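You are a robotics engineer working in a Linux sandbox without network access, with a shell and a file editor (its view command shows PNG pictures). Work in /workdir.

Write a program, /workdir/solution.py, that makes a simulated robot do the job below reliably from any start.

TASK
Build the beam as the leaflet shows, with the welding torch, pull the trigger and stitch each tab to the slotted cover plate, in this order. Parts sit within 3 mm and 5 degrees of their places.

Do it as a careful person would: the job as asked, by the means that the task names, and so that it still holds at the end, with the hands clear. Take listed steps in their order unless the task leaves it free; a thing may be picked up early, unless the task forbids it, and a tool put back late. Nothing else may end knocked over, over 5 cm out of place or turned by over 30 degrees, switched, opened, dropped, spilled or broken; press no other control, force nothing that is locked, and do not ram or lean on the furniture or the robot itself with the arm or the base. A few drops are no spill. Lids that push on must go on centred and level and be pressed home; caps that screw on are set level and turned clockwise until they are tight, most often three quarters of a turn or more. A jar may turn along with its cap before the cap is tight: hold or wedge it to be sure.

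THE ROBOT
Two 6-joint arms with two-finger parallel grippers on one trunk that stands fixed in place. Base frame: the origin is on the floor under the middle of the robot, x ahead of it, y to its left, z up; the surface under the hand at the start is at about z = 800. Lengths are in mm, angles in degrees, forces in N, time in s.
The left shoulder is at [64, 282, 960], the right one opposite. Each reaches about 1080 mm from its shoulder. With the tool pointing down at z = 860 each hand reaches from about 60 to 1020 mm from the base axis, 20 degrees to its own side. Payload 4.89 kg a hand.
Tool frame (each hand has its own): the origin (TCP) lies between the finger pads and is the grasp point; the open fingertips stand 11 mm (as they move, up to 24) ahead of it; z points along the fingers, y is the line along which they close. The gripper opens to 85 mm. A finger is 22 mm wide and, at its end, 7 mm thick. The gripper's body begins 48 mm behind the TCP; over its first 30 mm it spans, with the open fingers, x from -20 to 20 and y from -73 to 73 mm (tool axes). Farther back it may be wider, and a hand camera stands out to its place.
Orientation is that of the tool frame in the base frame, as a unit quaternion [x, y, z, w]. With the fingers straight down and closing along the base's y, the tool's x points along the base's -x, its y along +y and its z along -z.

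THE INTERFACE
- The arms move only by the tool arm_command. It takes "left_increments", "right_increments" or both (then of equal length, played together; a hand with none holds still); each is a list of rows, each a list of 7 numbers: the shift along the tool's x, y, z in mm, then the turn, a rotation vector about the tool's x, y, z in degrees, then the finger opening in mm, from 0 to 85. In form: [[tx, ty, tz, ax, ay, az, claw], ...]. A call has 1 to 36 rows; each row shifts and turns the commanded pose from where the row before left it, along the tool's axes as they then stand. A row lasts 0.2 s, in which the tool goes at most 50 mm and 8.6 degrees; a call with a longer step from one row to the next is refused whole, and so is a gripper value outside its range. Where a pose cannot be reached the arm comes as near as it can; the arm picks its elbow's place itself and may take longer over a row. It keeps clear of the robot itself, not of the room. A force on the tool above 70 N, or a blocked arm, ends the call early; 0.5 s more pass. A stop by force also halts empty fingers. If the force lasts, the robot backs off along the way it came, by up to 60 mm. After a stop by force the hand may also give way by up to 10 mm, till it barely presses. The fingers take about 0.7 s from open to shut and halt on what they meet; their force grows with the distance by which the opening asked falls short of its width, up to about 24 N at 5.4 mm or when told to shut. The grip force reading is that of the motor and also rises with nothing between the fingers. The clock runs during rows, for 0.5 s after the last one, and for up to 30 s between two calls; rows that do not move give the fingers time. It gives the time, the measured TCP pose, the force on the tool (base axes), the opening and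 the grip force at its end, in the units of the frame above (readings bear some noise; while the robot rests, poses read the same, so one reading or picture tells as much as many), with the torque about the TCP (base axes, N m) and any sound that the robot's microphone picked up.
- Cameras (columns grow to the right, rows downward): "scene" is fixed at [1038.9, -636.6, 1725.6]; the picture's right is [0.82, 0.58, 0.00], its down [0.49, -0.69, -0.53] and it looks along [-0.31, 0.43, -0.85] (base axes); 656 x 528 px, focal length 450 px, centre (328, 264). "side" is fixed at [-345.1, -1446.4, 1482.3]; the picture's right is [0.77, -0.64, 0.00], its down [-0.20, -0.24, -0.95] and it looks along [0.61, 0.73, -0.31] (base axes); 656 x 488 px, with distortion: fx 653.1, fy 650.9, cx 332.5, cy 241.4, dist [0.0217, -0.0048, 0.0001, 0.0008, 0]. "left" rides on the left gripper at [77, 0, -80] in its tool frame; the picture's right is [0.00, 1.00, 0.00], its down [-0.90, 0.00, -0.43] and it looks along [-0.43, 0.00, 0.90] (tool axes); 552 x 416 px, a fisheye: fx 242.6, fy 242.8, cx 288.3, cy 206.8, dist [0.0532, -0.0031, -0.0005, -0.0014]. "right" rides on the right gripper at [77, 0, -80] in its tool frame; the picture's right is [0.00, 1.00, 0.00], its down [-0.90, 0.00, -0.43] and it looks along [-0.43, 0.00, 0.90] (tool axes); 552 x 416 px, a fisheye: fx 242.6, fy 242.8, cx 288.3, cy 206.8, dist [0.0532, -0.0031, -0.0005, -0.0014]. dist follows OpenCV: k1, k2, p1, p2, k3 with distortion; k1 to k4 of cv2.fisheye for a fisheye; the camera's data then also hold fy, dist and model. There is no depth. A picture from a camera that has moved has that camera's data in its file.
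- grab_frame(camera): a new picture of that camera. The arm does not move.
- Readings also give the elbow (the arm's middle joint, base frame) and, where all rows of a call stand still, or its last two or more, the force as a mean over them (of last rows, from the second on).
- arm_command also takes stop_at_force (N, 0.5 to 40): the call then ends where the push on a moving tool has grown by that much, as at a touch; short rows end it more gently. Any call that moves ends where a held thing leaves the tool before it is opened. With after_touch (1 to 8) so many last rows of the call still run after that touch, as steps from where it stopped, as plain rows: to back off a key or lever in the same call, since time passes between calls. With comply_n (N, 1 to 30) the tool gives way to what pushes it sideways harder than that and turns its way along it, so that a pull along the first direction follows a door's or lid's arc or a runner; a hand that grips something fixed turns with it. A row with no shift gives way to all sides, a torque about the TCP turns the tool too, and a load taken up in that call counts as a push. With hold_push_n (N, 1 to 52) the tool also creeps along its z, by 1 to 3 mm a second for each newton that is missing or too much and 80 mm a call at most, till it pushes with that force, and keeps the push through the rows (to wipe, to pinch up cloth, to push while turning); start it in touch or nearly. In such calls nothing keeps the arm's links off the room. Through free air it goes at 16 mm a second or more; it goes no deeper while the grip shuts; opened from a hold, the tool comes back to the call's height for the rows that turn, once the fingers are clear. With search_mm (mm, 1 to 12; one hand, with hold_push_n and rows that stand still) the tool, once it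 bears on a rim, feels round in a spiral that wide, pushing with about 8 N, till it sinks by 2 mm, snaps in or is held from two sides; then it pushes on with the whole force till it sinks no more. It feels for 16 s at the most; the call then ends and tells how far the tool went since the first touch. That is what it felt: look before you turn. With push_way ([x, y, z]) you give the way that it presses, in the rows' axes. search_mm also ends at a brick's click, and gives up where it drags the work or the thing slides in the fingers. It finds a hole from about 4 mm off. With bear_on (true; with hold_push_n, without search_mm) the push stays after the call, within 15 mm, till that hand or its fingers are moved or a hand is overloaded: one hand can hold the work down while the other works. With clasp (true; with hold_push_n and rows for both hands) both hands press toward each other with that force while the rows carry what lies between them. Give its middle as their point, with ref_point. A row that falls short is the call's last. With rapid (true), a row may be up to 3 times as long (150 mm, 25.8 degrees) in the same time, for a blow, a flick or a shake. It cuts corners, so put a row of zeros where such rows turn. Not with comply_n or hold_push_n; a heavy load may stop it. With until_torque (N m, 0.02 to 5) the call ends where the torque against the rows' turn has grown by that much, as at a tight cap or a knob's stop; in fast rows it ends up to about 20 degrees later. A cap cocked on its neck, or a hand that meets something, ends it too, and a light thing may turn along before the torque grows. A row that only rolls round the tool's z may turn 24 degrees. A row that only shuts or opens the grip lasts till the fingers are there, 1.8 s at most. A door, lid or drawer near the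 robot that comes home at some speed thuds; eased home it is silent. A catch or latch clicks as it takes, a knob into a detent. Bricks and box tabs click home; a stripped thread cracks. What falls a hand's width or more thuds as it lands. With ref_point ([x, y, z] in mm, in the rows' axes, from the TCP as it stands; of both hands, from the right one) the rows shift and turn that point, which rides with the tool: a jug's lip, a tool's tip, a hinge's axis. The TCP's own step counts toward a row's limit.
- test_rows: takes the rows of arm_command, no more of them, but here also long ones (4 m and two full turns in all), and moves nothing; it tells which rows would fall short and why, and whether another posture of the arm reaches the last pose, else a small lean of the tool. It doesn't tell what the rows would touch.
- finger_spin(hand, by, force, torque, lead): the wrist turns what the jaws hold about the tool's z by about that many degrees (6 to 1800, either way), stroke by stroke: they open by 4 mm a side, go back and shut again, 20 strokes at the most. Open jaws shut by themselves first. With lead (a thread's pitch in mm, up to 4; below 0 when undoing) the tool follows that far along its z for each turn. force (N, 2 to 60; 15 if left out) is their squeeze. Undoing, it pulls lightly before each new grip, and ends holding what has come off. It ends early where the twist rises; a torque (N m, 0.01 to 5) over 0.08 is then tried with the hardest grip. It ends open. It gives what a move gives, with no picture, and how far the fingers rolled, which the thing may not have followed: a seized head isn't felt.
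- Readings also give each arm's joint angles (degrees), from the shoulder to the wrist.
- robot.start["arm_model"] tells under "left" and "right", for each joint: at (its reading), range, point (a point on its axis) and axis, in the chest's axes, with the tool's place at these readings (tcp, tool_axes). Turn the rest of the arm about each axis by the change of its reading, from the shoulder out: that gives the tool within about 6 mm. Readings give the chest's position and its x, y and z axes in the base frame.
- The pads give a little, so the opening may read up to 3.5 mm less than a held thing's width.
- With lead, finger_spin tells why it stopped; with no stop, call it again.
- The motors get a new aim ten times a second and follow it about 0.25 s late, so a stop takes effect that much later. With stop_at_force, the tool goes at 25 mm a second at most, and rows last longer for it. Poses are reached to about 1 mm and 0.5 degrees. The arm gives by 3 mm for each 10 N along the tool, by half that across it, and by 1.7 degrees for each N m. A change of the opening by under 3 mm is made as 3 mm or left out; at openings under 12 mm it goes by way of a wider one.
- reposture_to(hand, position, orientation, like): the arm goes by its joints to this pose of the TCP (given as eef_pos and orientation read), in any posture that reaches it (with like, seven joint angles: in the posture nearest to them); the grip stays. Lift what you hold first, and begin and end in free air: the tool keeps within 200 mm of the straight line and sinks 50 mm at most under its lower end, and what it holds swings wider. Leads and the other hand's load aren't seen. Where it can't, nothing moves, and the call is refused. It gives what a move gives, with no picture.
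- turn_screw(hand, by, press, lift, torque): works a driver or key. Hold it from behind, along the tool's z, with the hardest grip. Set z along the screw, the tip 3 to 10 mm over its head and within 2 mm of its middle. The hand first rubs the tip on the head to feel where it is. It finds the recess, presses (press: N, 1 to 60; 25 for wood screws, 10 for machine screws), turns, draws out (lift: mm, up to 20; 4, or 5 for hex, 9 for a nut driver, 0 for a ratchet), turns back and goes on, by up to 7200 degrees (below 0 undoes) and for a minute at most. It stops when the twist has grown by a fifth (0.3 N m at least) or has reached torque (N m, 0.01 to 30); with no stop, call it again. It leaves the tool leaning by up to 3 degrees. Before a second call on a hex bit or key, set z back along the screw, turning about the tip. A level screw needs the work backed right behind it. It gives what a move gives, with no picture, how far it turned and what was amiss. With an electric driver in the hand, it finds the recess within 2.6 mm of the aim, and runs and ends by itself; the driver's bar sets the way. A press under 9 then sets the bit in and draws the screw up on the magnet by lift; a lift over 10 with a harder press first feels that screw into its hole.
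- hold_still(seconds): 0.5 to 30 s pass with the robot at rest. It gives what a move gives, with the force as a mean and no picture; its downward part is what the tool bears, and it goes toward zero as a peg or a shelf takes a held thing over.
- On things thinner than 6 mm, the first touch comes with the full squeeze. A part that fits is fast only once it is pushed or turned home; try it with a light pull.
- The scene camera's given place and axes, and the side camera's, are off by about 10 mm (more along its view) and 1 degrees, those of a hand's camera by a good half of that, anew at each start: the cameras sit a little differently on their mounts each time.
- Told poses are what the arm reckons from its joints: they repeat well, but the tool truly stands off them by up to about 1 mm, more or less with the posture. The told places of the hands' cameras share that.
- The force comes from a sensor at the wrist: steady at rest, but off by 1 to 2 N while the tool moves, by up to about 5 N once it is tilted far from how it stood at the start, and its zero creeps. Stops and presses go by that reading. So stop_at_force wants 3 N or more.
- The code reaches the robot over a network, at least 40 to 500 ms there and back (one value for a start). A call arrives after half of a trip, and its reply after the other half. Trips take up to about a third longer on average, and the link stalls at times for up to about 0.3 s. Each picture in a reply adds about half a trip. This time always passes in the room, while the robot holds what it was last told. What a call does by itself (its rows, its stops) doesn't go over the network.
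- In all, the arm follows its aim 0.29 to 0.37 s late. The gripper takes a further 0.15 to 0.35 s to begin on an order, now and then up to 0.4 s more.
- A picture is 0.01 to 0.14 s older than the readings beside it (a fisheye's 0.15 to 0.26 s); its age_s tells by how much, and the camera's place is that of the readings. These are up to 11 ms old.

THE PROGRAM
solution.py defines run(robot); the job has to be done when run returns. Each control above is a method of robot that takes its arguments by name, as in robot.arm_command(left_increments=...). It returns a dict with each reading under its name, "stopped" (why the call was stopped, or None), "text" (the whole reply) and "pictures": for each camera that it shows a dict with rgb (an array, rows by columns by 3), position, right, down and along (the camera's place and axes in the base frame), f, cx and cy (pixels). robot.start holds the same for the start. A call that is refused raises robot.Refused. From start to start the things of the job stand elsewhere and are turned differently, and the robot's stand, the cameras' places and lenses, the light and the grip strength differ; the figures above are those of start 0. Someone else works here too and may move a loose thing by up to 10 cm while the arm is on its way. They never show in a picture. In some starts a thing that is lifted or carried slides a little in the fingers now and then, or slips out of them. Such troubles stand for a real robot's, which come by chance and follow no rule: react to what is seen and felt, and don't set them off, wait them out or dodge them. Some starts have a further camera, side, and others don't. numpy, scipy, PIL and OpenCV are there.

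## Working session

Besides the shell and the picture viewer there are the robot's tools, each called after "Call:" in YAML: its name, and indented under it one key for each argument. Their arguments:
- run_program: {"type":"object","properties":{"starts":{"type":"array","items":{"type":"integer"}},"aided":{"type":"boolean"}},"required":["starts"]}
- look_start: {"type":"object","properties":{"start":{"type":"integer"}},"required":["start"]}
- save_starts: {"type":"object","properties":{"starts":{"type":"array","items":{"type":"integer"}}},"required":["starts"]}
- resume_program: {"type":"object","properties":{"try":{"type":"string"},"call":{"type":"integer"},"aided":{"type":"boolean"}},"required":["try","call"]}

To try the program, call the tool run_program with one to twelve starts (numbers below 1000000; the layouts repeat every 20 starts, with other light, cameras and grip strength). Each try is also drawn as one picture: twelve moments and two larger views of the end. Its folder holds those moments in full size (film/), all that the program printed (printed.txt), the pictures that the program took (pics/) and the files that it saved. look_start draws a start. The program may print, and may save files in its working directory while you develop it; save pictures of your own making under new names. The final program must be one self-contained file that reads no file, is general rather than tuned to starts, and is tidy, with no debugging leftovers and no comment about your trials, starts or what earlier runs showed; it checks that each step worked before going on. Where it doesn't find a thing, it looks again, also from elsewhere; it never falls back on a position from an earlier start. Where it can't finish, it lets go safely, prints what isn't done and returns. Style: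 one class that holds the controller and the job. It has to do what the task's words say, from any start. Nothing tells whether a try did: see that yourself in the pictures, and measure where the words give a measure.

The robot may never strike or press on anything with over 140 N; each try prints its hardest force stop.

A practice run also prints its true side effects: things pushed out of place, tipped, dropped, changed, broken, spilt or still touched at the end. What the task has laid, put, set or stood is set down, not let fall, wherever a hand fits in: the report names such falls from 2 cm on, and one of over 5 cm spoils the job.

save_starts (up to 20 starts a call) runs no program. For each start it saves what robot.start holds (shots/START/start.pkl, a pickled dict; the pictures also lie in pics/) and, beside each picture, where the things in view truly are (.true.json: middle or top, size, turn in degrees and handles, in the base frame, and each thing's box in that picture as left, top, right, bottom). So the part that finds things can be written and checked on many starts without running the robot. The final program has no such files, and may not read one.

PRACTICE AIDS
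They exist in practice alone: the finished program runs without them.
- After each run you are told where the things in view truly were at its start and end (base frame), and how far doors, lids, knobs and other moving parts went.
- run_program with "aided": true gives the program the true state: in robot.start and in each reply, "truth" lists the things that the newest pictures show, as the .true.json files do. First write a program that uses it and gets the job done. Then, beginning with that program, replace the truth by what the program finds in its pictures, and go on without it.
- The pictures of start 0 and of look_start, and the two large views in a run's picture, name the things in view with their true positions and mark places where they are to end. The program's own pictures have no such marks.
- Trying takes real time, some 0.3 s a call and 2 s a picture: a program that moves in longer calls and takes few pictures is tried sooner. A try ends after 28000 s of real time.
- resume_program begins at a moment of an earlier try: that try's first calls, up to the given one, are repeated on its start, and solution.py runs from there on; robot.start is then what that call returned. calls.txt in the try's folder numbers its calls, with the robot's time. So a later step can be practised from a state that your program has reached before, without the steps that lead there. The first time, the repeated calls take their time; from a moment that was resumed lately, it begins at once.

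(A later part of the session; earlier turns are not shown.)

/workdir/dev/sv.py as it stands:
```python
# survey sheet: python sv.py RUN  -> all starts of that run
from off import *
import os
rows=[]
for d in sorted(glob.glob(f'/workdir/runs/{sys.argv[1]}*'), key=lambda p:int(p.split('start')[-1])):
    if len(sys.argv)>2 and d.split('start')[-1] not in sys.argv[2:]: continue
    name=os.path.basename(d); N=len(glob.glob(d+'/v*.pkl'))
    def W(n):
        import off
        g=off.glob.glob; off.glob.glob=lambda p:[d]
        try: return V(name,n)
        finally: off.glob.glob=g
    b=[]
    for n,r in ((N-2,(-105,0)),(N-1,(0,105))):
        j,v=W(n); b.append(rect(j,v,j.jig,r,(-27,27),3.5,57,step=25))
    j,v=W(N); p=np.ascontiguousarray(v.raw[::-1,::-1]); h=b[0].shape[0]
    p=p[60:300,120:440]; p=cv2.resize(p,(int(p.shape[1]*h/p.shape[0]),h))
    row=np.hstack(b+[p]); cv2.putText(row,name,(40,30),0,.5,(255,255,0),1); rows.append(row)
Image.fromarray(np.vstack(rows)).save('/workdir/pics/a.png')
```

Call:
run_program:
  starts: [71,72,73,74,75,76,77,78,79,80,81,82]

```text
start 71: the program ran to its end; ended at 630 s after 316 calls; force stops 0; side effects: none; picture: runs/074_start71/film.png
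truly, at the start (base frame, mm): long notched rail middle [665.0, 297.0, 829.0], turned 0.0 degrees; long notched rail middle [665.0, 257.0, 829.0], turned 0.0 degrees; short cross rib middle [584.0, 187.0, 831.0], turned -90.0 degrees; short cross rib middle [638.0, 187.0, 831.0], turned -90.0 degrees; short cross rib middle [692.0, 187.0, 831.0], turned -90.0 degrees; short cross rib middle [746.0, 187.0, 831.0], turned -90.0 degrees; slotted cover plate middle [665.0, 91.0, 827.0], turned 0.0 degrees; welding torch middle [795.0, -241.0, 814.0], turned -144.0 degrees; beam jig middle [635.0, -85.0, 813.0], turned -90.0 degrees; steel test coupon middle [600.0, -285.0, 803.0], turned -86.0 degrees; gas nozzle middle [770.0, -67.0, 813.0], turned -144.0 degrees; beam parts board middle [665.0, 185.0, 812.0], turned -90.0 degrees; steel test coupon middle [747.0, -308.0, 803.0], turned -112.0 degrees; welding magnet middle [605.0, 376.0, 808.0], turned 10.0 degrees; trigger mode dial middle [780.0, 495.0, 1068.0], turned to 0.0 degrees (shut 0.0, open 70.0); torch trigger middle [811.0, -318.0, 815.0], slid to -0.0 (shut 0.0, open 4.0)
truly, at the end (base frame, mm): long notched rail middle [615.0, -85.0, 832.0], turned -90.0 degrees; long notched rail middle [655.0, -85.0, 832.0], turned -90.0 degrees; short cross rib middle [635.0, -160.0, 834.0], turned 0.0 degrees; short cross rib middle [635.0, -110.0, 834.0], turned -1.0 degrees; short cross rib middle [635.0, -61.0, 834.0], turned 0.0 degrees; short cross rib middle [635.0, -10.0, 834.0], turned 0.0 degrees; slotted cover plate middle [635.0, -86.0, 854.0], turned -90.0 degrees; welding torch middle [793.0, -241.0, 814.0], turned -144.0 degrees; beam jig middle [635.0, -85.0, 813.0], turned -90.0 degrees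; gas nozzle middle [767.0, -67.0, 813.0], turned -144.0 degrees; beam parts board middle [665.0, 185.0, 812.0], turned -90.0 degrees; steel test coupon middle [600.0, -285.0, 803.0], turned -86.0 degrees; steel test coupon middle [747.0, -308.0, 803.0], turned -112.0 degrees; leaflet middle [915.0, 160.0, 933.0], turned -90.0 degrees; wire brush middle [595.0, -550.0, 820.0], turned 93.0 degrees; torch trigger middle [809.0, -317.0, 815.0], slid to -0.0 (shut 0.0, open 4.0)
truly, parts that move: trigger mode dial turns from 0 (shut) to 70 (open) degrees: 0 at the start, 0 to 0 on the way, 0 at the end; torch trigger slides from 0 (shut) to 4 (open) mm: -0 at the start, -0 to 4 on the way, -0 at the end; gas test button slides from 0 (shut) to 4 (open) mm: -0 at the start, -0 to -0 on the way, -0 at the end; current dial turns from 0 (shut) to 200 (open) degrees: 100 at the start, 100 to 100 on the way, 100 at the end
The beam is built, each tab is stitched and the torch is back in its place.

start 72: the program ran to its end; ended at 760 s after 376 calls; force stops 0; side effects: none; picture: runs/074_start72/film.png
truly, at the start (base frame, mm): long notched rail middle [715.0, 397.0, 829.0], turned 0.0 degrees; long notched rail middle [715.0, 357.0, 829.0], turned 0.0 degrees; short cross rib middle [634.0, 287.0, 831.0], turned -90.0 degrees; short cross rib middle [688.0, 287.0, 831.0], turned -90.0 degrees; short cross rib middle [742.0, 287.0, 831.0], turned -90.0 degrees; short cross rib middle [796.0, 287.0, 831.0], turned -90.0 degrees; slotted cover plate middle [715.0, 191.0, 827.0], turned 0.0 degrees; welding torch middle [845.0, -141.0, 814.0], turned -144.0 degrees; welding magnet middle [655.0, 476.0, 808.0], turned 10.0 degrees;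 trigger mode dial middle [830.0, 595.0, 1068.0], turned to 0.0 degrees (shut 0.0, open 70.0); magnetic earth clamp middle [645.0, 615.0, 831.0], turned -90.0 degrees; current dial middle [830.0, 715.0, 1068.0], turned to 100.0 degrees (shut 0.0, open 200.0); welder power switch middle [830.0, 730.0, 985.0], turned to 90.0 degrees (shut 0.0, open 90.0); beam parts board middle [715.0, 285.0, 812.0], turned -90.0 degrees; steel test coupon middle [650.0, -185.0, 803.0], turned -86.0 degrees; earth plug middle [808.0, 720.0, 875.0], turned -90.0 degrees
truly, at the end (base frame, mm): long notched rail middle [665.0, 14.0, 832.0], turned -90.0 degrees; long notched rail middle [705.0, 14.0, 832.0], turned -90.0 degrees; short cross rib middle [686.0, -61.0, 834.0], turned 0.0 degrees; short cross rib middle [686.0, -10.0, 834.0], turned 0.0 degrees; short cross rib middle [685.0, 39.0, 834.0], turned 0.0 degrees; short cross rib middle [685.0, 89.0, 834.0], turned 0.0 degrees; slotted cover plate middle [685.0, 14.0, 854.0], turned -90.0 degrees; welding torch middle [842.0, -140.0, 814.0], turned -144.0 degrees; beam jig middle [685.0, 14.0, 813.0], turned -90.0 degrees; gas nozzle middle [816.0, 33.0, 813.0], turned -144.0 degrees; beam parts board middle [715.0, 285.0, 812.0], turned -90.0 degrees; steel test coupon middle [650.0, -185.0, 803.0], turned -86.0 degrees; steel test coupon middle [810.0, -208.0, 803.0], turned -114.0 degrees; leaflet middle [965.0, 260.0, 933.0], turned -90.0 degrees; torch trigger middle [859.0, -217.0, 815.0], slid to -0.0 (shut 0.0, open 4.0); wire brush middle [645.0, -450.0, 820.0], turned 93.0 degrees
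truly, parts that move: trigger mode dial turns from 0 (shut) to 70 (open) degrees: 0 at the start, 0 to 0 on the way, 0 at the end; current dial turns from 0 (shut) to 200 (open) degrees: 100 at the start, 100 to 100 on the way, 100 at the end; welder power switch turns from 0 (shut) to 90 (open) degrees: 90 at the start, 90 to 90 on the way, 90 at the end; torch trigger slides from 0 (shut) to 4 (open) mm: -0 at the start, -0 to 4 on the way, -0 at the end
The beam is built, each tab is stitched and the torch is back in its place.

start 73: the program ran to its end; ended at 779 s after 311 calls; force stops 0; side effects: none; picture: runs/074_start73/film.png
truly, at the start (base frame, mm): long notched rail middle [612.0, 294.0, 829.0], turned -1.0 degrees; long notched rail middle [611.0, 254.0, 829.0], turned -1.0 degrees; short cross rib middle [529.0, 186.0, 831.0], turned -91.0 degrees; short cross rib middle [583.0, 185.0, 831.0], turned -91.0 degrees; short cross rib middle [637.0, 184.0, 831.0], turned -91.0 degrees; short cross rib middle [691.0, 182.0, 831.0], turned -91.0 degrees; slotted cover plate middle [608.0, 88.0, 827.0], turned -1.0 degrees; welding torch middle [745.0, -241.0, 814.0], turned -144.0 degrees; trigger mode dial middle [730.0, 495.0, 1068.0], turned to 0.0 degrees (shut 0.0, open 70.0); gas test button middle [733.0, 562.0, 985.0], slid to -0.0 (shut 0.0, open 4.0); beam jig middle [585.0, -85.0, 813.0], turned -90.0 degrees; welding magnet middle [555.0, 376.0, 808.0], turned 10.0 degrees; current dial middle [730.0, 615.0, 1068.0], turned to 100.0 degrees (shut 0.0, open 200.0); beam parts board middle [610.0, 182.0, 812.0], turned -91.0 degrees; leaflet middle [865.0, 160.0, 933.0], turned -90.0 degrees; steel test coupon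 middle [550.0, -285.0, 803.0], turned -86.0 degrees
truly, at the end (base frame, mm): long notched rail middle [565.0, -85.0, 832.0], turned -90.0 degrees; long notched rail middle [605.0, -85.0, 832.0], turned -90.0 degrees; short cross rib middle [585.0, -160.0, 834.0], turned 0.0 degrees; short cross rib middle [586.0, -110.0, 834.0], turned 0.0 degrees; short cross rib middle [586.0, -60.0, 834.0], turned -1.0 degrees; short cross rib middle [586.0, -10.0, 834.0], turned 0.0 degrees; slotted cover plate middle [585.0, -85.0, 854.0], turned -90.0 degrees; welding torch middle [742.0, -241.0, 814.0], turned -143.0 degrees; beam jig middle [585.0, -85.0, 813.0], turned -90.0 degrees; gas nozzle middle [715.0, -68.0, 813.0], turned -143.0 degrees; beam parts board middle [610.0, 182.0, 812.0], turned -91.0 degrees; steel test coupon middle [550.0, -285.0, 803.0], turned -86.0 degrees; steel test coupon middle [653.0, -313.0, 803.0], turned -88.0 degrees; wire brush middle [545.0, -550.0, 820.0], turned 93.0 degrees; leaflet middle [865.0, 160.0, 933.0], turned -90.0 degrees; torch trigger middle [759.0, -318.0, 815.0], slid to -0.0 (shut 0.0, open 4.0)
truly, parts that move: trigger mode dial turns from 0 (shut) to 70 (open) degrees: 0 at the start, 0 to 0 on the way, 0 at the end; gas test button slides from 0 (shut) to 4 (open) mm: -0 at the start, -0 to -0 on the way, -0 at the end; current dial turns from 0 (shut) to 200 (open) degrees: 100 at the start, 100 to 100 on the way, 100 at the end; torch trigger slides from 0 (shut) to 4 (open) mm: -0 at the start, -0 to 4.1 on the way, -0 at the end; welder power switch turns from 0 (shut) to 90 (open) degrees: 90 at the start, 90 to 90 on the way, 90 at the end
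The beam is built, each tab is stitched and the torch is back in its place.

start 74: the program ran to its end; ended at 718 s after 318 calls; force stops 0; side effects: none; picture: runs/074_start74/film.png
truly, at the start (base frame, mm): long notched rail middle [665.0, 247.0, 829.0], turned 0.0 degrees; long notched rail middle [665.0, 207.0, 829.0], turned 0.0 degrees; short cross rib middle [584.0, 137.0, 831.0], turned -90.0 degrees; short cross rib middle [638.0, 137.0, 831.0], turned -90.0 degrees; short cross rib middle [692.0, 137.0, 831.0], turned -90.0 degrees; short cross rib middle [746.0, 137.0, 831.0], turned -90.0 degrees; slotted cover plate middle [665.0, 41.0, 827.0], turned 0.0 degrees; welding torch middle [795.0, -291.0, 814.0], turned -144.0 degrees; beam jig middle [635.0, -135.0, 813.0], turned -90.0 degrees; steel test coupon middle [600.0, -335.0, 803.0], turned -86.0 degrees; welding magnet middle [605.0, 326.0, 808.0], turned 10.0 degrees; trigger mode dial middle [780.0, 445.0, 1068.0], turned to 0.0 degrees (shut 0.0, open 70.0); steel test coupon middle [686.0, -356.0, 803.0], turned -82.0 degrees; gas nozzle middle [770.0, -117.0, 813.0], turned -144.0 degrees; beam parts board middle [665.0, 135.0, 812.0], turned -90.0 degrees; magnetic earth clamp middle [595.0, 465.0, 831.0], turned -90.0 degrees
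truly, at the end (base frame, mm): long notched rail middle [615.0, -135.0, 832.0], turned -90.0 degrees; long notched rail middle [655.0, -135.0, 832.0], turned -90.0 degrees; short cross rib middle [636.0, -210.0, 834.0], turned 0.0 degrees; short cross rib middle [636.0, -160.0, 834.0], turned 0.0 degrees; short cross rib middle [636.0, -110.0, 834.0], turned 0.0 degrees; short cross rib middle [636.0, -60.0, 834.0], turned 0.0 degrees; slotted cover plate middle [635.0, -135.0, 854.0], turned -90.0 degrees; welding torch middle [791.0, -291.0, 814.0], turned -143.0 degrees; beam jig middle [635.0, -135.0, 813.0], turned -90.0 degrees; gas nozzle middle [764.0, -117.0, 813.0], turned -143.0 degrees; beam parts board middle [665.0, 135.0, 812.0], turned -90.0 degrees; steel test coupon middle [600.0, -335.0, 803.0], turned -86.0 degrees; steel test coupon middle [686.0, -356.0, 803.0], turned -82.0 degrees; leaflet middle [910.0, 110.0, 933.0], turned -90.0 degrees; torch trigger middle [809.0, -367.0, 815.0], slid to -0.0 (shut 0.0, open 4.0); wire brush middle [595.0, -600.0, 820.0], turned 93.0 degrees
truly, parts that move: trigger mode dial turns from 0 (shut) to 70 (open) degrees: 0 at the start, 0 to 0 on the way, 0 at the end; torch trigger slides from 0 (shut) to 4 (open) mm: -0 at the start, -0 to 4.1 on the way, -0 at the end; welder power switch turns from 0 (shut) to 90 (open) degrees: 90 at the start, 90 to 90 on the way, 90 at the end; gas test button slides from 0 (shut) to 4 (open) mm: -0 at the start, -0 to -0 on the way, -0 at the end; current dial turns from 0 (shut) to 200 (open) degrees: 100 at the start, 100 to 100 on the way, 100 at the end
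The beam is built, each tab is stitched and the torch is back in its place.

start 75: the program ran to its end; ended at 857 s after 401 calls; force stops 0; side effects: none; picture: runs/074_start75/film.png
truly, at the start (base frame, mm): long notched rail middle [765.0, 247.0, 829.0], turned 0.0 degrees; long notched rail middle [765.0, 207.0, 829.0], turned 0.0 degrees; short cross rib middle [684.0, 137.0, 831.0], turned -90.0 degrees; short cross rib middle [738.0, 137.0, 831.0], turned -90.0 degrees; short cross rib middle [792.0, 137.0, 831.0], turned -90.0 degrees; short cross rib middle [846.0, 137.0, 831.0], turned -90.0 degrees; slotted cover plate middle [765.0, 41.0, 827.0], turned 0.0 degrees; welding torch middle [895.0, -291.0, 814.0], turned -144.0 degrees; steel test coupon middle [700.0, -335.0, 803.0], turned -86.0 degrees; steel test coupon middle [850.0, -356.0, 803.0], turned -109.0 degrees; beam jig middle [735.0, -135.0, 813.0], turned -90.0 degrees; torch trigger middle [911.0, -368.0, 815.0], slid to -0.0 (shut 0.0, open 4.0); welding magnet middle [705.0, 326.0, 808.0], turned 10.0 degrees; wire brush middle [695.0, -600.0, 820.0], turned 93.0 degrees; pliers middle [782.0, -562.0, 808.0], turned -82.0 degrees; beam parts board middle [765.0, 135.0, 812.0], turned -90.0 degrees
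truly, at the end (base frame, mm): long notched rail middle [715.0, -135.0, 832.0], turned -90.0 degrees; long notched rail middle [755.0, -135.0, 832.0], turned -90.0 degrees; short cross rib middle [735.0, -211.0, 834.0], turned 0.0 degrees; short cross rib middle [736.0, -160.0, 834.0], turned 0.0 degrees; short cross rib middle [736.0, -110.0, 834.0], turned 0.0 degrees; short cross rib middle [736.0, -60.0, 834.0], turned 0.0 degrees; slotted cover plate middle [736.0, -135.0, 854.0], turned -90.0 degrees; welding torch middle [892.0, -292.0, 814.0], turned -143.0 degrees; beam jig middle [735.0, -135.0, 813.0], turned -90.0 degrees; gas nozzle middle [865.0, -118.0, 813.0], turned -143.0 degrees; beam parts board middle [765.0, 135.0, 812.0], turned -90.0 degrees; steel test coupon middle [700.0, -335.0, 803.0], turned -86.0 degrees; steel test coupon middle [850.0, -356.0, 803.0], turned -109.0 degrees; leaflet middle [1015.0, 110.0, 933.0], turned -90.0 degrees; torch trigger middle [909.0, -368.0, 815.0], slid to -0.0 (shut 0.0, open 4.0); flat steel plate middle [1021.0, -308.0, 803.0], turned -79.0 degrees
truly, parts that move: torch trigger slides from 0 (shut) to 4 (open) mm: -0 at the start, -0 to 4.1 on the way, -0 at the end; trigger mode dial turns from 0 (shut) to 70 (open) degrees: 0 at the start, 0 to 0 on the way, 0 at the end; gas test button slides from 0 (shut) to 4 (open) mm: -0 at the start, -0 to -0 on the way, -0 at the end; current dial turns from 0 (shut) to 200 (open) degrees: 100 at the start, 100 to 100 on the way, 100 at the end; welder power switch turns from 0 (shut) to 90 (open) degrees: 90 at the start, 90 to 90 on the way, 90 at the end
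The beam is built, each tab is stitched and the torch is back in its place.

start 76: the program ran to its end; ended at 707 s after 318 calls; force stops 0; side effects: none; picture: runs/074_start76/film.png
truly, at the start (base frame, mm): long notched rail middle [665.0, 347.0, 829.0], turned 0.0 degrees; long notched rail middle [665.0, 307.0, 829.0], turned 0.0 degrees; short cross rib middle [584.0, 237.0, 831.0], turned -90.0 degrees; short cross rib middle [638.0, 237.0, 831.0], turned -90.0 degrees; short cross rib middle [692.0, 237.0, 831.0], turned -90.0 degrees; short cross rib middle [746.0, 237.0, 831.0], turned -90.0 degrees; slotted cover plate middle [665.0, 141.0, 827.0], turned 0.0 degrees; welding torch middle [795.0, -191.0, 814.0], turned -144.0 degrees; welding magnet middle [605.0, 426.0, 808.0], turned 10.0 degrees; beam jig middle [635.0, -35.0, 813.0], turned -90.0 degrees; trigger mode dial middle [780.0, 545.0, 1068.0], turned to 0.0 degrees (shut 0.0, open 70.0); steel test coupon middle [600.0, -235.0, 803.0], turned -86.0 degrees; beam parts board middle [665.0, 235.0, 812.0], turned -90.0 degrees; magnetic earth clamp middle [595.0, 565.0, 831.0], turned -90.0 degrees; gas nozzle middle [770.0, -17.0, 813.0], turned -144.0 degrees; steel test coupon middle [724.0, -253.0, 803.0], turned -100.0 degrees
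truly, at the end (base frame, mm): long notched rail middle [615.0, -35.0, 832.0], turned -90.0 degrees; long notched rail middle [655.0, -35.0, 832.0], turned -90.0 degrees; short cross rib middle [636.0, -110.0, 834.0], turned 0.0 degrees; short cross rib middle [635.0, -60.0, 834.0], turned 1.0 degrees; short cross rib middle [636.0, -10.0, 834.0], turned 0.0 degrees; short cross rib middle [635.0, 40.0, 834.0], turned 0.0 degrees; slotted cover plate middle [635.0, -36.0, 854.0], turned -90.0 degrees; welding torch middle [793.0, -191.0, 814.0], turned -144.0 degrees; beam jig middle [635.0, -35.0, 813.0], turned -90.0 degrees; gas nozzle middle [768.0, -17.0, 813.0], turned -144.0 degrees; beam parts board middle [665.0, 235.0, 812.0], turned -90.0 degrees; steel test coupon middle [600.0, -235.0, 803.0], turned -86.0 degrees; steel test coupon middle [724.0, -253.0, 803.0], turned -100.0 degrees; wire brush middle [595.0, -500.0, 820.0], turned 93.0 degrees; leaflet middle [915.0, 210.0, 933.0], turned -90.0 degrees; torch trigger middle [809.0, -268.0, 815.0], slid to -0.0 (shut 0.0, open 4.0)
truly, parts that move: trigger mode dial turns from 0 (shut) to 70 (open) degrees: 0 at the start, 0 to 0 on the way, 0 at the end; torch trigger slides from 0 (shut) to 4 (open) mm: -0 at the start, -0 to 4.1 on the way, -0 at the end; welder power switch turns from 0 (shut) to 90 (open) degrees: 90 at the start, 90 to 90 on the way, 90 at the end; current dial turns from 0 (shut) to 200 (open) degrees: 100 at the start, 100 to 100 on the way, 100 at the end
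The beam is built, each tab is stitched and the torch is back in its place.

start 77: the program ran to its end; ended at 901 s after 379 calls; force stops 0; side effects: none; picture: runs/074_start77/film.png
truly, at the start (base frame, mm): long notched rail middle [615.0, 347.0, 829.0], turned 0.0 degrees; long notched rail middle [615.0, 307.0, 829.0], turned 0.0 degrees; short cross rib middle [534.0, 237.0, 831.0], turned -90.0 degrees; short cross rib middle [588.0, 237.0, 831.0], turned -90.0 degrees; short cross rib middle [642.0, 237.0, 831.0], turned -90.0 degrees; short cross rib middle [696.0, 237.0, 831.0], turned -90.0 degrees; slotted cover plate middle [615.0, 141.0, 827.0], turned 0.0 degrees; welding torch middle [745.0, -191.0, 814.0], turned -144.0 degrees; beam jig middle [585.0, -35.0, 813.0], turned -90.0 degrees; welding magnet middle [555.0, 426.0, 808.0], turned 10.0 degrees; trigger mode dial middle [730.0, 545.0, 1068.0], turned to 0.0 degrees (shut 0.0, open 70.0); beam parts board middle [615.0, 235.0, 812.0], turned -90.0 degrees; gas nozzle middle [720.0, -17.0, 813.0], turned -144.0 degrees; steel test coupon middle [550.0, -235.0, 803.0], turned -86.0 degrees; steel test coupon middle [646.0, -255.0, 803.0], turned -71.0 degrees; magnetic earth clamp middle [545.0, 565.0, 831.0], turned -90.0 degrees
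truly, at the end (base frame, mm): long notched rail middle [565.0, -36.0, 832.0], turned -90.0 degrees; long notched rail middle [606.0, -36.0, 832.0], turned -90.0 degrees; short cross rib middle [586.0, -111.0, 834.0], turned 0.0 degrees; short cross rib middle [586.0, -61.0, 834.0], turned 0.0 degrees; short cross rib middle [585.0, -11.0, 834.0], turned 0.0 degrees; short cross rib middle [586.0, 39.0, 834.0], turned 0.0 degrees; slotted cover plate middle [586.0, -36.0, 854.0], turned -90.0 degrees; welding torch middle [742.0, -191.0, 814.0], turned -143.0 degrees; beam jig middle [585.0, -35.0, 813.0], turned -90.0 degrees; gas nozzle middle [715.0, -17.0, 813.0], turned -143.0 degrees; beam parts board middle [615.0, 235.0, 812.0], turned -90.0 degrees; steel test coupon middle [550.0, -235.0, 803.0], turned -86.0 degrees; wire brush middle [545.0, -500.0, 820.0], turned 93.0 degrees; steel test coupon middle [646.0, -255.0, 803.0], turned -71.0 degrees; leaflet middle [865.0, 210.0, 933.0], turned -90.0 degrees; torch trigger middle [759.0, -267.0, 815.0], slid to -0.0 (shut 0.0, open 4.0)
truly, parts that move: trigger mode dial turns from 0 (shut) to 70 (open) degrees: 0 at the start, 0 to 0 on the way, 0 at the end; torch trigger slides from 0 (shut) to 4 (open) mm: -0 at the start, -0 to 4.1 on the way, -0 at the end; gas test button slides from 0 (shut) to 4 (open) mm: -0 at the start, -0 to -0 on the way, -0 at the end
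The beam is built, each tab is stitched and the torch is back in its place.

start 78: the program ran to its end; ended at 714 s after 320 calls; force stops 0; side effects: none; picture: runs/074_start78/film.png
truly, at the start (base frame, mm): long notched rail middle [615.0, 247.0, 829.0], turned 0.0 degrees; long notched rail middle [615.0, 207.0, 829.0], turned 0.0 degrees; short cross rib middle [534.0, 137.0, 831.0], turned -90.0 degrees; short cross rib middle [588.0, 137.0, 831.0], turned -90.0 degrees; short cross rib middle [642.0, 137.0, 831.0], turned -90.0 degrees; short cross rib middle [696.0, 137.0, 831.0], turned -90.0 degrees; slotted cover plate middle [615.0, 41.0, 827.0], turned 0.0 degrees; welding torch middle [745.0, -291.0, 814.0], turned -144.0 degrees; trigger mode dial middle [730.0, 445.0, 1068.0], turned to 0.0 degrees (shut 0.0, open 70.0); beam jig middle [585.0, -135.0, 813.0], turned -90.0 degrees; steel test coupon middle [652.0, -342.0, 803.0], turned -89.0 degrees; steel test coupon middle [550.0, -335.0, 803.0], turned -86.0 degrees; gas nozzle middle [720.0, -117.0, 813.0], turned -144.0 degrees; welding magnet middle [555.0, 326.0, 808.0], turned 10.0 degrees; beam parts board middle [615.0, 135.0, 812.0], turned -90.0 degrees; gas test button middle [733.0, 512.0, 985.0], slid to -0.0 (shut 0.0, open 4.0)
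truly, at the end (base frame, mm): long notched rail middle [565.0, -136.0, 832.0], turned -90.0 degrees; long notched rail middle [605.0, -136.0, 832.0], turned -90.0 degrees; short cross rib middle [586.0, -210.0, 834.0], turned 0.0 degrees; short cross rib middle [586.0, -160.0, 835.0], turned 0.0 degrees; short cross rib middle [585.0, -111.0, 835.0], turned 0.0 degrees; short cross rib middle [585.0, -61.0, 835.0], turned 0.0 degrees; slotted cover plate middle [585.0, -136.0, 855.0], turned -90.0 degrees; welding torch middle [742.0, -291.0, 814.0], turned -143.0 degrees; beam jig middle [585.0, -135.0, 813.0], turned -90.0 degrees; gas nozzle middle [716.0, -117.0, 813.0], turned -143.0 degrees; beam parts board middle [615.0, 135.0, 812.0], turned -90.0 degrees; steel test coupon middle [550.0, -335.0, 803.0], turned -86.0 degrees; steel test coupon middle [652.0, -342.0, 803.0], turned -89.0 degrees; leaflet middle [865.0, 110.0, 933.0], turned -90.0 degrees; wire brush middle [545.0, -600.0, 820.0], turned 93.0 degrees; torch trigger middle [759.0, -367.0, 815.0], slid to -0.0 (shut 0.0, open 4.0)
truly, parts that move: trigger mode dial turns from 0 (shut) to 70 (open) degrees: 0 at the start, 0 to 0 on the way, 0 at the end; gas test button slides from 0 (shut) to 4 (open) mm: -0 at the start, -0 to -0 on the way, -0 at the end; torch trigger slides from 0 (shut) to 4 (open) mm: -0 at the start, -0 to 4.1 on the way, -0 at the end; current dial turns from 0 (shut) to 200 (open) degrees: 100 at the start, 100 to 100 on the way, 100 at the end
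The beam is built, each tab is stitched and the torch is back in its place.

start 79: the program ran to its end; ended at 752 s after 348 calls; force stops 0; side effects: none; picture: runs/074_start79/film.png
truly, at the start (base frame, mm): long notched rail middle [615.0, 297.0, 829.0], turned 0.0 degrees; long notched rail middle [615.0, 257.0, 829.0], turned 0.0 degrees; short cross rib middle [534.0, 187.0, 831.0], turned -90.0 degrees; short cross rib middle [588.0, 187.0, 831.0], turned -90.0 degrees; short cross rib middle [642.0, 187.0, 831.0], turned -90.0 degrees; short cross rib middle [696.0, 187.0, 831.0], turned -90.0 degrees; slotted cover plate middle [615.0, 91.0, 827.0], turned 0.0 degrees; welding torch middle [745.0, -241.0, 814.0], turned -144.0 degrees; welding magnet middle [555.0, 376.0, 808.0], turned 10.0 degrees; beam parts board middle [615.0, 185.0, 812.0], turned -90.0 degrees; trigger mode dial middle [730.0, 495.0, 1068.0], turned to 0.0 degrees (shut 0.0, open 70.0); beam jig middle [585.0, -85.0, 813.0], turned -90.0 degrees; magnetic earth clamp middle [545.0, 515.0, 831.0], turned -90.0 degrees; steel test coupon middle [550.0, -285.0, 803.0], turned -86.0 degrees; gas nozzle middle [720.0, -67.0, 813.0], turned -144.0 degrees; gas test button middle [732.0, 562.0, 985.0], slid to -0.0 (shut 0.0, open 4.0)
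truly, at the end (base frame, mm): long notched rail middle [565.0, -88.0, 832.0], turned -90.0 degrees; long notched rail middle [605.0, -88.0, 832.0], turned -90.0 degrees; short cross rib middle [585.0, -163.0, 834.0], turned 0.0 degrees; short cross rib middle [585.0, -113.0, 835.0], turned 0.0 degrees; short cross rib middle [585.0, -63.0, 835.0], turned 0.0 degrees; short cross rib middle [586.0, -13.0, 835.0], turned 0.0 degrees; slotted cover plate middle [585.0, -88.0, 855.0], turned -90.0 degrees; welding torch middle [743.0, -241.0, 814.0], turned -143.0 degrees; beam jig middle [585.0, -88.0, 813.0], turned -90.0 degrees; gas nozzle middle [717.0, -67.0, 813.0], turned -143.0 degrees; beam parts board middle [615.0, 185.0, 812.0], turned -90.0 degrees; steel test coupon middle [550.0, -285.0, 803.0], turned -86.0 degrees; steel test coupon middle [696.0, -306.0, 803.0], turned -82.0 degrees; wire brush middle [545.0, -550.0, 820.0], turned 93.0 degrees; leaflet middle [865.0, 160.0, 933.0], turned -90.0 degrees; torch trigger middle [760.0, -318.0, 815.0], slid to -0.0 (shut 0.0, open 4.0)
truly, parts that move: trigger mode dial turns from 0 (shut) to 70 (open) degrees: 0 at the start, 0 to 0 on the way, 0 at the end; gas test button slides from 0 (shut) to 4 (open) mm: -0 at the start, -0 to -0 on the way, -0 at the end; current dial turns from 0 (shut) to 200 (open) degrees: 100 at the start, 100 to 100 on the way, 100 at the end; torch trigger slides from 0 (shut) to 4 (open) mm: -0 at the start, -0 to 4 on the way, -0 at the end
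The beam is built, each tab is stitched and the torch is back in its place.

start 80: the program ran to its end; ended at 1116 s after 439 calls; force stops 0; side effects: none; picture: runs/074_start80/film.png
truly, at the start (base frame, mm): long notched rail middle [665.0, 197.0, 829.0], turned 0.0 degrees; long notched rail middle [665.0, 157.0, 829.0], turned 0.0 degrees; short cross rib middle [584.0, 87.0, 831.0], turned -90.0 degrees; short cross rib middle [638.0, 87.0, 831.0], turned -90.0 degrees; short cross rib middle [692.0, 87.0, 831.0], turned -90.0 degrees; short cross rib middle [746.0, 87.0, 831.0], turned -90.0 degrees; slotted cover plate middle [665.0, -9.0, 827.0], turned 0.0 degrees; welding torch middle [795.0, -341.0, 814.0], turned -144.0 degrees; trigger mode dial middle [780.0, 395.0, 1068.0], turned to 0.0 degrees (shut 0.0, open 70.0); welding magnet middle [605.0, 276.0, 808.0], turned 10.0 degrees; steel test coupon middle [600.0, -385.0, 803.0], turned -86.0 degrees; magnetic earth clamp middle [595.0, 415.0, 831.0], turned -90.0 degrees; gas test button middle [782.0, 462.0, 985.0], slid to -0.0 (shut 0.0, open 4.0); steel test coupon middle [682.0, -393.0, 803.0], turned -94.0 degrees; beam jig middle [635.0, -185.0, 813.0], turned -90.0 degrees; beam parts board middle [665.0, 85.0, 812.0], turned -90.0 degrees
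truly, at the end (base frame, mm): long notched rail middle [615.0, -186.0, 832.0], turned -90.0 degrees; long notched rail middle [655.0, -186.0, 832.0], turned -90.0 degrees; short cross rib middle [635.0, -260.0, 834.0], turned 0.0 degrees; short cross rib middle [635.0, -210.0, 834.0], turned 0.0 degrees; short cross rib middle [635.0, -161.0, 834.0], turned 0.0 degrees; short cross rib middle [635.0, -111.0, 834.0], turned 0.0 degrees; slotted cover plate middle [635.0, -186.0, 854.0], turned -90.0 degrees; welding torch middle [793.0, -341.0, 814.0], turned -144.0 degrees; beam jig middle [635.0, -185.0, 813.0], turned -90.0 degrees; gas nozzle middle [767.0, -167.0, 813.0], turned -144.0 degrees; beam parts board middle [665.0, 85.0, 812.0], turned -90.0 degrees; steel test coupon middle [600.0, -385.0, 803.0], turned -86.0 degrees; steel test coupon middle [682.0, -393.0, 803.0], turned -94.0 degrees; leaflet middle [908.0, 62.0, 933.0], turned -91.0 degrees; flat steel plate middle [908.0, -329.0, 803.0], turned -88.0 degrees; torch trigger middle [809.0, -418.0, 815.0], slid to -0.0 (shut 0.0, open 4.0)
truly, parts that move: trigger mode dial turns from 0 (shut) to 70 (open) degrees: 0 at the start, 0 to 0 on the way, 0 at the end; gas test button slides from 0 (shut) to 4 (open) mm: -0 at the start, -0 to -0 on the way, -0 at the end; torch trigger slides from 0 (shut) to 4 (open) mm: -0 at the start, -0 to 4.1 on the way, -0 at the end; current dial turns from 0 (shut) to 200 (open) degrees: 100 at the start, 100 to 100 on the way, 100 at the end
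Stitching was broken off: the torch lays no bead.
The beam is built, each tab is stitched and the torch is back in its place.

start 81: the program ran to its end; ended at 705 s after 316 calls; force stops 0; side effects: none; picture: runs/074_start81/film.png
truly, at the start (base frame, mm): long notched rail middle [615.0, 297.0, 829.0], turned 0.0 degrees; long notched rail middle [615.0, 257.0, 829.0], turned 0.0 degrees; short cross rib middle [534.0, 187.0, 831.0], turned -90.0 degrees; short cross rib middle [588.0, 187.0, 831.0], turned -90.0 degrees; short cross rib middle [642.0, 187.0, 831.0], turned -90.0 degrees; short cross rib middle [696.0, 187.0, 831.0], turned -90.0 degrees; slotted cover plate middle [615.0, 91.0, 827.0], turned 0.0 degrees; welding torch middle [745.0, -241.0, 814.0], turned -144.0 degrees; beam jig middle [585.0, -85.0, 813.0], turned -90.0 degrees; beam parts board middle [615.0, 185.0, 812.0], turned -90.0 degrees; steel test coupon middle [550.0, -285.0, 803.0], turned -86.0 degrees; welding magnet middle [555.0, 376.0, 808.0], turned 10.0 degrees; trigger mode dial middle [730.0, 495.0, 1068.0], turned to 0.0 degrees (shut 0.0, open 70.0); gas nozzle middle [720.0, -67.0, 813.0], turned -144.0 degrees; steel test coupon middle [713.0, -313.0, 803.0], turned -113.0 degrees; torch trigger middle [761.0, -317.0, 815.0], slid to -0.0 (shut 0.0, open 4.0)
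truly, at the end (base frame, mm): long notched rail middle [565.0, -85.0, 832.0], turned -90.0 degrees; long notched rail middle [605.0, -85.0, 832.0], turned -90.0 degrees; short cross rib middle [585.0, -160.0, 834.0], turned 0.0 degrees; short cross rib middle [585.0, -110.0, 834.0], turned 0.0 degrees; short cross rib middle [585.0, -60.0, 834.0], turned 0.0 degrees; short cross rib middle [585.0, -10.0, 834.0], turned 0.0 degrees; slotted cover plate middle [585.0, -86.0, 854.0], turned -90.0 degrees; welding torch middle [743.0, -241.0, 814.0], turned -144.0 degrees; beam jig middle [585.0, -85.0, 813.0], turned -90.0 degrees; gas nozzle middle [718.0, -67.0, 813.0], turned -144.0 degrees; beam parts board middle [615.0, 185.0, 812.0], turned -90.0 degrees; steel test coupon middle [550.0, -285.0, 803.0], turned -86.0 degrees; wire brush middle [545.0, -550.0, 820.0], turned 93.0 degrees; steel test coupon middle [713.0, -313.0, 803.0], turned -113.0 degrees; leaflet middle [865.0, 160.0, 933.0], turned -90.0 degrees; torch trigger middle [759.0, -317.0, 815.0], slid to -0.0 (shut 0.0, open 4.0)
truly, parts that move: trigger mode dial turns from 0 (shut) to 70 (open) degrees: 0 at the start, 0 to 0 on the way, 0 at the end; torch trigger slides from 0 (shut) to 4 (open) mm: -0 at the start, -0 to 4.1 on the way, -0 at the end; gas test button slides from 0 (shut) to 4 (open) mm: -0 at the start, -0 to -0 on the way, -0 at the end; current dial turns from 0 (shut) to 200 (open) degrees: 100 at the start, 100 to 100 on the way, 100 at the end
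The beam is built, each tab is stitched and the torch is back in its place.

start 82: the program ran to its end; ended at 802 s after 380 calls; force stops 0; side effects: none; picture: runs/074_start82/film.png
truly, at the start (base frame, mm): long notched rail middle [601.0, 245.0, 829.0], turned 1.0 degrees; long notched rail middle [602.0, 205.0, 829.0], turned 1.0 degrees; short cross rib middle [522.0, 134.0, 831.0], turned -89.0 degrees; short cross rib middle [576.0, 135.0, 831.0], turned -89.0 degrees; short cross rib middle [630.0, 135.0, 831.0], turned -89.0 degrees; short cross rib middle [684.0, 136.0, 831.0], turned -89.0 degrees; slotted cover plate middle [604.0, 39.0, 827.0], turned 1.0 degrees; welding torch middle [745.0, -291.0, 814.0], turned -144.0 degrees; steel test coupon middle [550.0, -335.0, 803.0], turned -86.0 degrees; welding magnet middle [555.0, 326.0, 808.0], turned 10.0 degrees; beam jig middle [585.0, -135.0, 813.0], turned -90.0 degrees; beam parts board middle [603.0, 133.0, 812.0], turned -89.0 degrees; steel test coupon middle [695.0, -348.0, 803.0], turned -95.0 degrees; trigger mode dial middle [730.0, 445.0, 1068.0], turned to 0.0 degrees (shut 0.0, open 70.0); torch trigger middle [761.0, -368.0, 815.0], slid to -0.0 (shut 0.0, open 4.0); gas nozzle middle [720.0, -117.0, 813.0], turned -144.0 degrees
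truly, at the end (base frame, mm): long notched rail middle [565.0, -137.0, 832.0], turned -90.0 degrees; long notched rail middle [605.0, -137.0, 832.0], turned -90.0 degrees; short cross rib middle [585.0, -211.0, 834.0], turned 1.0 degrees; short cross rib middle [585.0, -162.0, 834.0], turned 0.0 degrees; short cross rib middle [585.0, -112.0, 834.0], turned 0.0 degrees; short cross rib middle [585.0, -62.0, 834.0], turned 0.0 degrees; slotted cover plate middle [585.0, -137.0, 854.0], turned -90.0 degrees; welding torch middle [743.0, -291.0, 814.0], turned -144.0 degrees; beam jig middle [585.0, -137.0, 813.0], turned -90.0 degrees; gas nozzle middle [717.0, -117.0, 813.0], turned -144.0 degrees; beam parts board middle [603.0, 133.0, 812.0], turned -89.0 degrees; steel test coupon middle [550.0, -335.0, 803.0], turned -86.0 degrees; steel test coupon middle [695.0, -348.0, 803.0], turned -95.0 degrees; leaflet middle [865.0, 110.0, 933.0], turned -90.0 degrees; wire brush middle [545.0, -600.0, 820.0], turned 93.0 degrees; torch trigger middle [759.0, -368.0, 815.0], slid to -0.0 (shut 0.0, open 4.0)
truly, parts that move: trigger mode dial turns from 0 (shut) to 70 (open) degrees: 0 at the start, 0 to 0 on the way, 0 at the end; torch trigger slides from 0 (shut) to 4 (open) mm: -0 at the start, -0 to 4.1 on the way, -0 at the end; gas test button slides from 0 (shut) to 4 (open) mm: -0 at the start, -0 to -0 on the way, -0 at the end; current dial turns from 0 (shut) to 200 (open) degrees: 100 at the start, 100 to 100 on the way, 100 at the end
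The beam is built, each tab is stitched and the torch is back in its place.
```

```bash
cd /workdir/dev; python sv.py 074; awk '/regrip/{c++} c>=1' ../runs/074_start80/log.txt | grep -v " pic \|lag\|work \|ypr" | cut -c1-210 | head -60
```

```text
592s watch [ 0.24 -0.14  0.52  2.1   0.7   0.11] 0.84
604s wire [ 0.52 -0.9   0.73  2.11 -1.71 -2.47] 0.97 elev -15.61 [0.2, -2.6, -0.4] [0.3, 0.1, 0.7] -0.74 17.3 85.1
604s watch [ 0.03  0.07 -0.24  3.85 -0.17 -0.06] 0.8
621s MOVE None ['heard: click'] ['stitch_tabs', 'regrip', 'grip', 'go']
621s regrip 44.0 16.0 [0.2, 0.0, 0.8]
626s wire [ 0.67 -0.94  0.46  5.95  0.22  1.  ] 0.92 elev 1.86 [1.0, -0.5, 2.9] [-0.8, 0.1, -11.2] -0.56 15.7 41.6
631s wire [ 0.66 -0.79 -0.    5.97 -1.38  1.35] 0.94 elev 15.46 [-2.8, 1.9, 5.0] [3.8, -1.6, -14.6] -0.45 15.7 41.3
631s refresh jig [ 0.07  0.4  -0.15] 0.91
636s wire [ 0.63 -0.85  0.18  5.98 -2.77  1.59] 0.94 elev 29.06 [-4.5, 4.5, 4.7] [8.2, -3.5, -15.4] -0.45 15.7 41.3
640s wire [ 0.63 -0.83  0.65  5.99 -3.92  1.7 ] 0.96 elev 42.09 [-7.1, 8.0, 5.0] [11.7, -6.3, -16.8] -0.42 15.7 40.8
640s wire [ 0.65 -0.84  0.65  5.99 -3.92  1.7 ] 0.96 elev 42.09 [-7.1, 8.0, 5.0] [11.7, -6.3, -16.8] -0.42 15.7 40.8
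640s tip [ 81.33   7.18 102.09]
646s wire [ 1.59 -0.83  5.17  6.01 -5.43  1.75] 0.88 elev 40.73 [-7.1, 5.6, 5.4] [11.7, -4.0, -16.2] -0.36 15.2 41.3
646s tip [78.71 16.34 71.18]
648s wire [ 1.57 -0.81  5.09  6.02 -5.52  1.71] 0.91 elev 40.68 [-7.2, 6.3, 5.5] [11.6, -4.4, -16.5] -0.51 15.2 41.3
648s tip [75.46 12.4  67.11]
648s covered 75.0 False [0.13 0.14 0.35 0.44] [0.78 0.78 1.1  1.19]
663s wire [ 1.54 -0.87  5.11  6.02 -6.16  1.7 ] 0.91 elev 40.02 [-6.4, 6.2, 5.2] [11.8, -4.5, -16.1] -0.48 15.2 40.8
663s tip [76.18 12.7  67.75]
663s covered 75.0 True [0.61 0.66 0.88 0.99] [0.77 1.04 1.54 1.99]
668s wire [ 1.56 -0.78  5.43  6.02 -5.78  1.66] 0.84 elev 40.33 [-7.2, 6.0, 5.5] [11.6, -4.2, -15.7] -0.41 15.2 40.8
668s tip [24.6  13.02 67.23]
668s covered 25.0 False [0.09 0.1  0.23 0.69] [0.62 0.83 1.29 1.34]
684s wire [ 1.57 -0.79  5.7   6.03 -6.43  1.69] 0.89 elev 39.8 [-6.7, 6.6, 4.8] [11.7, -4.5, -16.2] -0.39 15.2 41.3
684s tip [26.15 13.68 67.84]
684s covered 25.0 True [0.65 0.78 0.9  1.11] [0.8  0.86 1.49 2.28]
690s wire [ 1.6  -0.81  5.67  6.01 -6.35  1.93] 0.87 elev 39.67 [-7.9, 7.4, 4.9] [13.0, -4.7, -15.3] -0.41 15.2 41.3
690s tip [-25.44  12.3   66.49]
690s covered -25.0 False [0.07 0.07 0.2  0.83] [0.66 0.92 1.31 1.37]
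704s wire [ 1.63 -0.84  5.94  6.02 -6.66  1.82] 0.86 elev 39.52 [-7.2, 7.8, 4.2] [13.2, -4.5, -15.7] -0.42 15.2 41.3
704s tip [-24.94  13.63  67.05]
704s covered -25.0 True [0.69 0.69 0.9  1.14] [0.78 0.94 1.84 2.14]
710s wire [ 1.67 -0.83  6.07  6.01 -6.21  1.91] 0.82 elev 39.63 [-8.2, 6.7, 4.0] [13.1, -3.8, -14.7] -0.31 15.2 41.3
710s tip [-75.39  12.83  66.46]
710s covered -75.0 False [0.16 0.16 0.21 0.81] [0.79 0.96 1.21 1.29]
727s wire [ 1.68 -0.83  6.34  6.02 -6.81  1.82] 0.86 elev 39.38 [-8.4, 8.0, 4.1] [14.2, -4.5, -15.5] -0.39 15.2 41.3
727s tip [-74.1   13.12  68.28]
727s covered -75.0 True [0.34 0.35 0.79 0.96] [0.61 0.75 1.29 1.7 ]
741s wire [ 1.69 -0.84  6.52  6.02 -7.5   1.85] 0.81 elev 38.59 [-8.5, 7.9, 3.6] [14.1, -4.8, -15.5] -0.39 15.2 40.8
741s tip [-73.97  13.48  68.61]
741s covered -75.0 True [0.35 0.35 0.8  1.01] [0.67 0.75 1.36 1.86]
758s wire [ 1.67 -0.85  6.17  6.03 -8.7   1.95] 0.9 elev 37.39 [-8.4, 7.8, 3.7] [14.8, -4.7, -15.1] -0.44 15.2 40.8
758s tip [-73.6   13.41  69.31]
758s steepen 3.61
762s wire [ 1.79 -0.86  6.68  6.04 -8.58  1.83] 0.79 elev 41.0 [-10.2, 8.6, 3.5] [15.9, -4.6, -15.4] -0.45 15.2 40.8
762s tip [-75.08  13.21  67.1 ]
762s covered -75.0 True [0.37 0.37 0.72 1.1 ] [0.72 0.82 0.98 1.91]
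778s wire [ 1.76 -0.85  6.78  6.05 -9.18  1.82] 0.88 elev 40.38 [-9.5, 8.3, 3.5] [16.0, -5.5, -14.8] -0.43 15.2 40.8
778s tip [-74.02  13.22  68.26]
778s covered -75.0 True [0.36 0.36 0.75 1.25] [0.74 0.81 0.98 1.97]
798s wire [ 1.55 -1.07  7.4   6.38 -0.73 -2.97] 0.94 elev -14.66 [0.1, -3.4, -5.6] [0.7, 0.1, 0.7] -0.79 17.3 85.1
798s watch [ 0.07 -0.13 -0.11 -4.03 -0.01  0.1 ] 0.76
809s wire [ 1.58 -1.06  7.33  2.36 -0.51 -3.1 ] 0.93 elev -14.56 [0.0, -2.9, -5.6] [0.6, 0.2, 1.0] -0.74 17.3 85.1
809s watch [ 0.14 -0.14 -0.12 -0.35  0.05  0.1 ] 0.86
821s regrip 35.5 29.9 [0.1, -1.5, 2.4]
834s watch [-1.24  0.4   1.94  0.31  1.23  1.6 ] 0.91
856s set down [-0.33  0.32 -0.04  0.32  0.38 -0.2 ] [0.0, 0.3, -3.9]
867s   try 0.91
867s spot torch 0.91
885s refresh torch [0.68 0.48 0.08] 0.85
```

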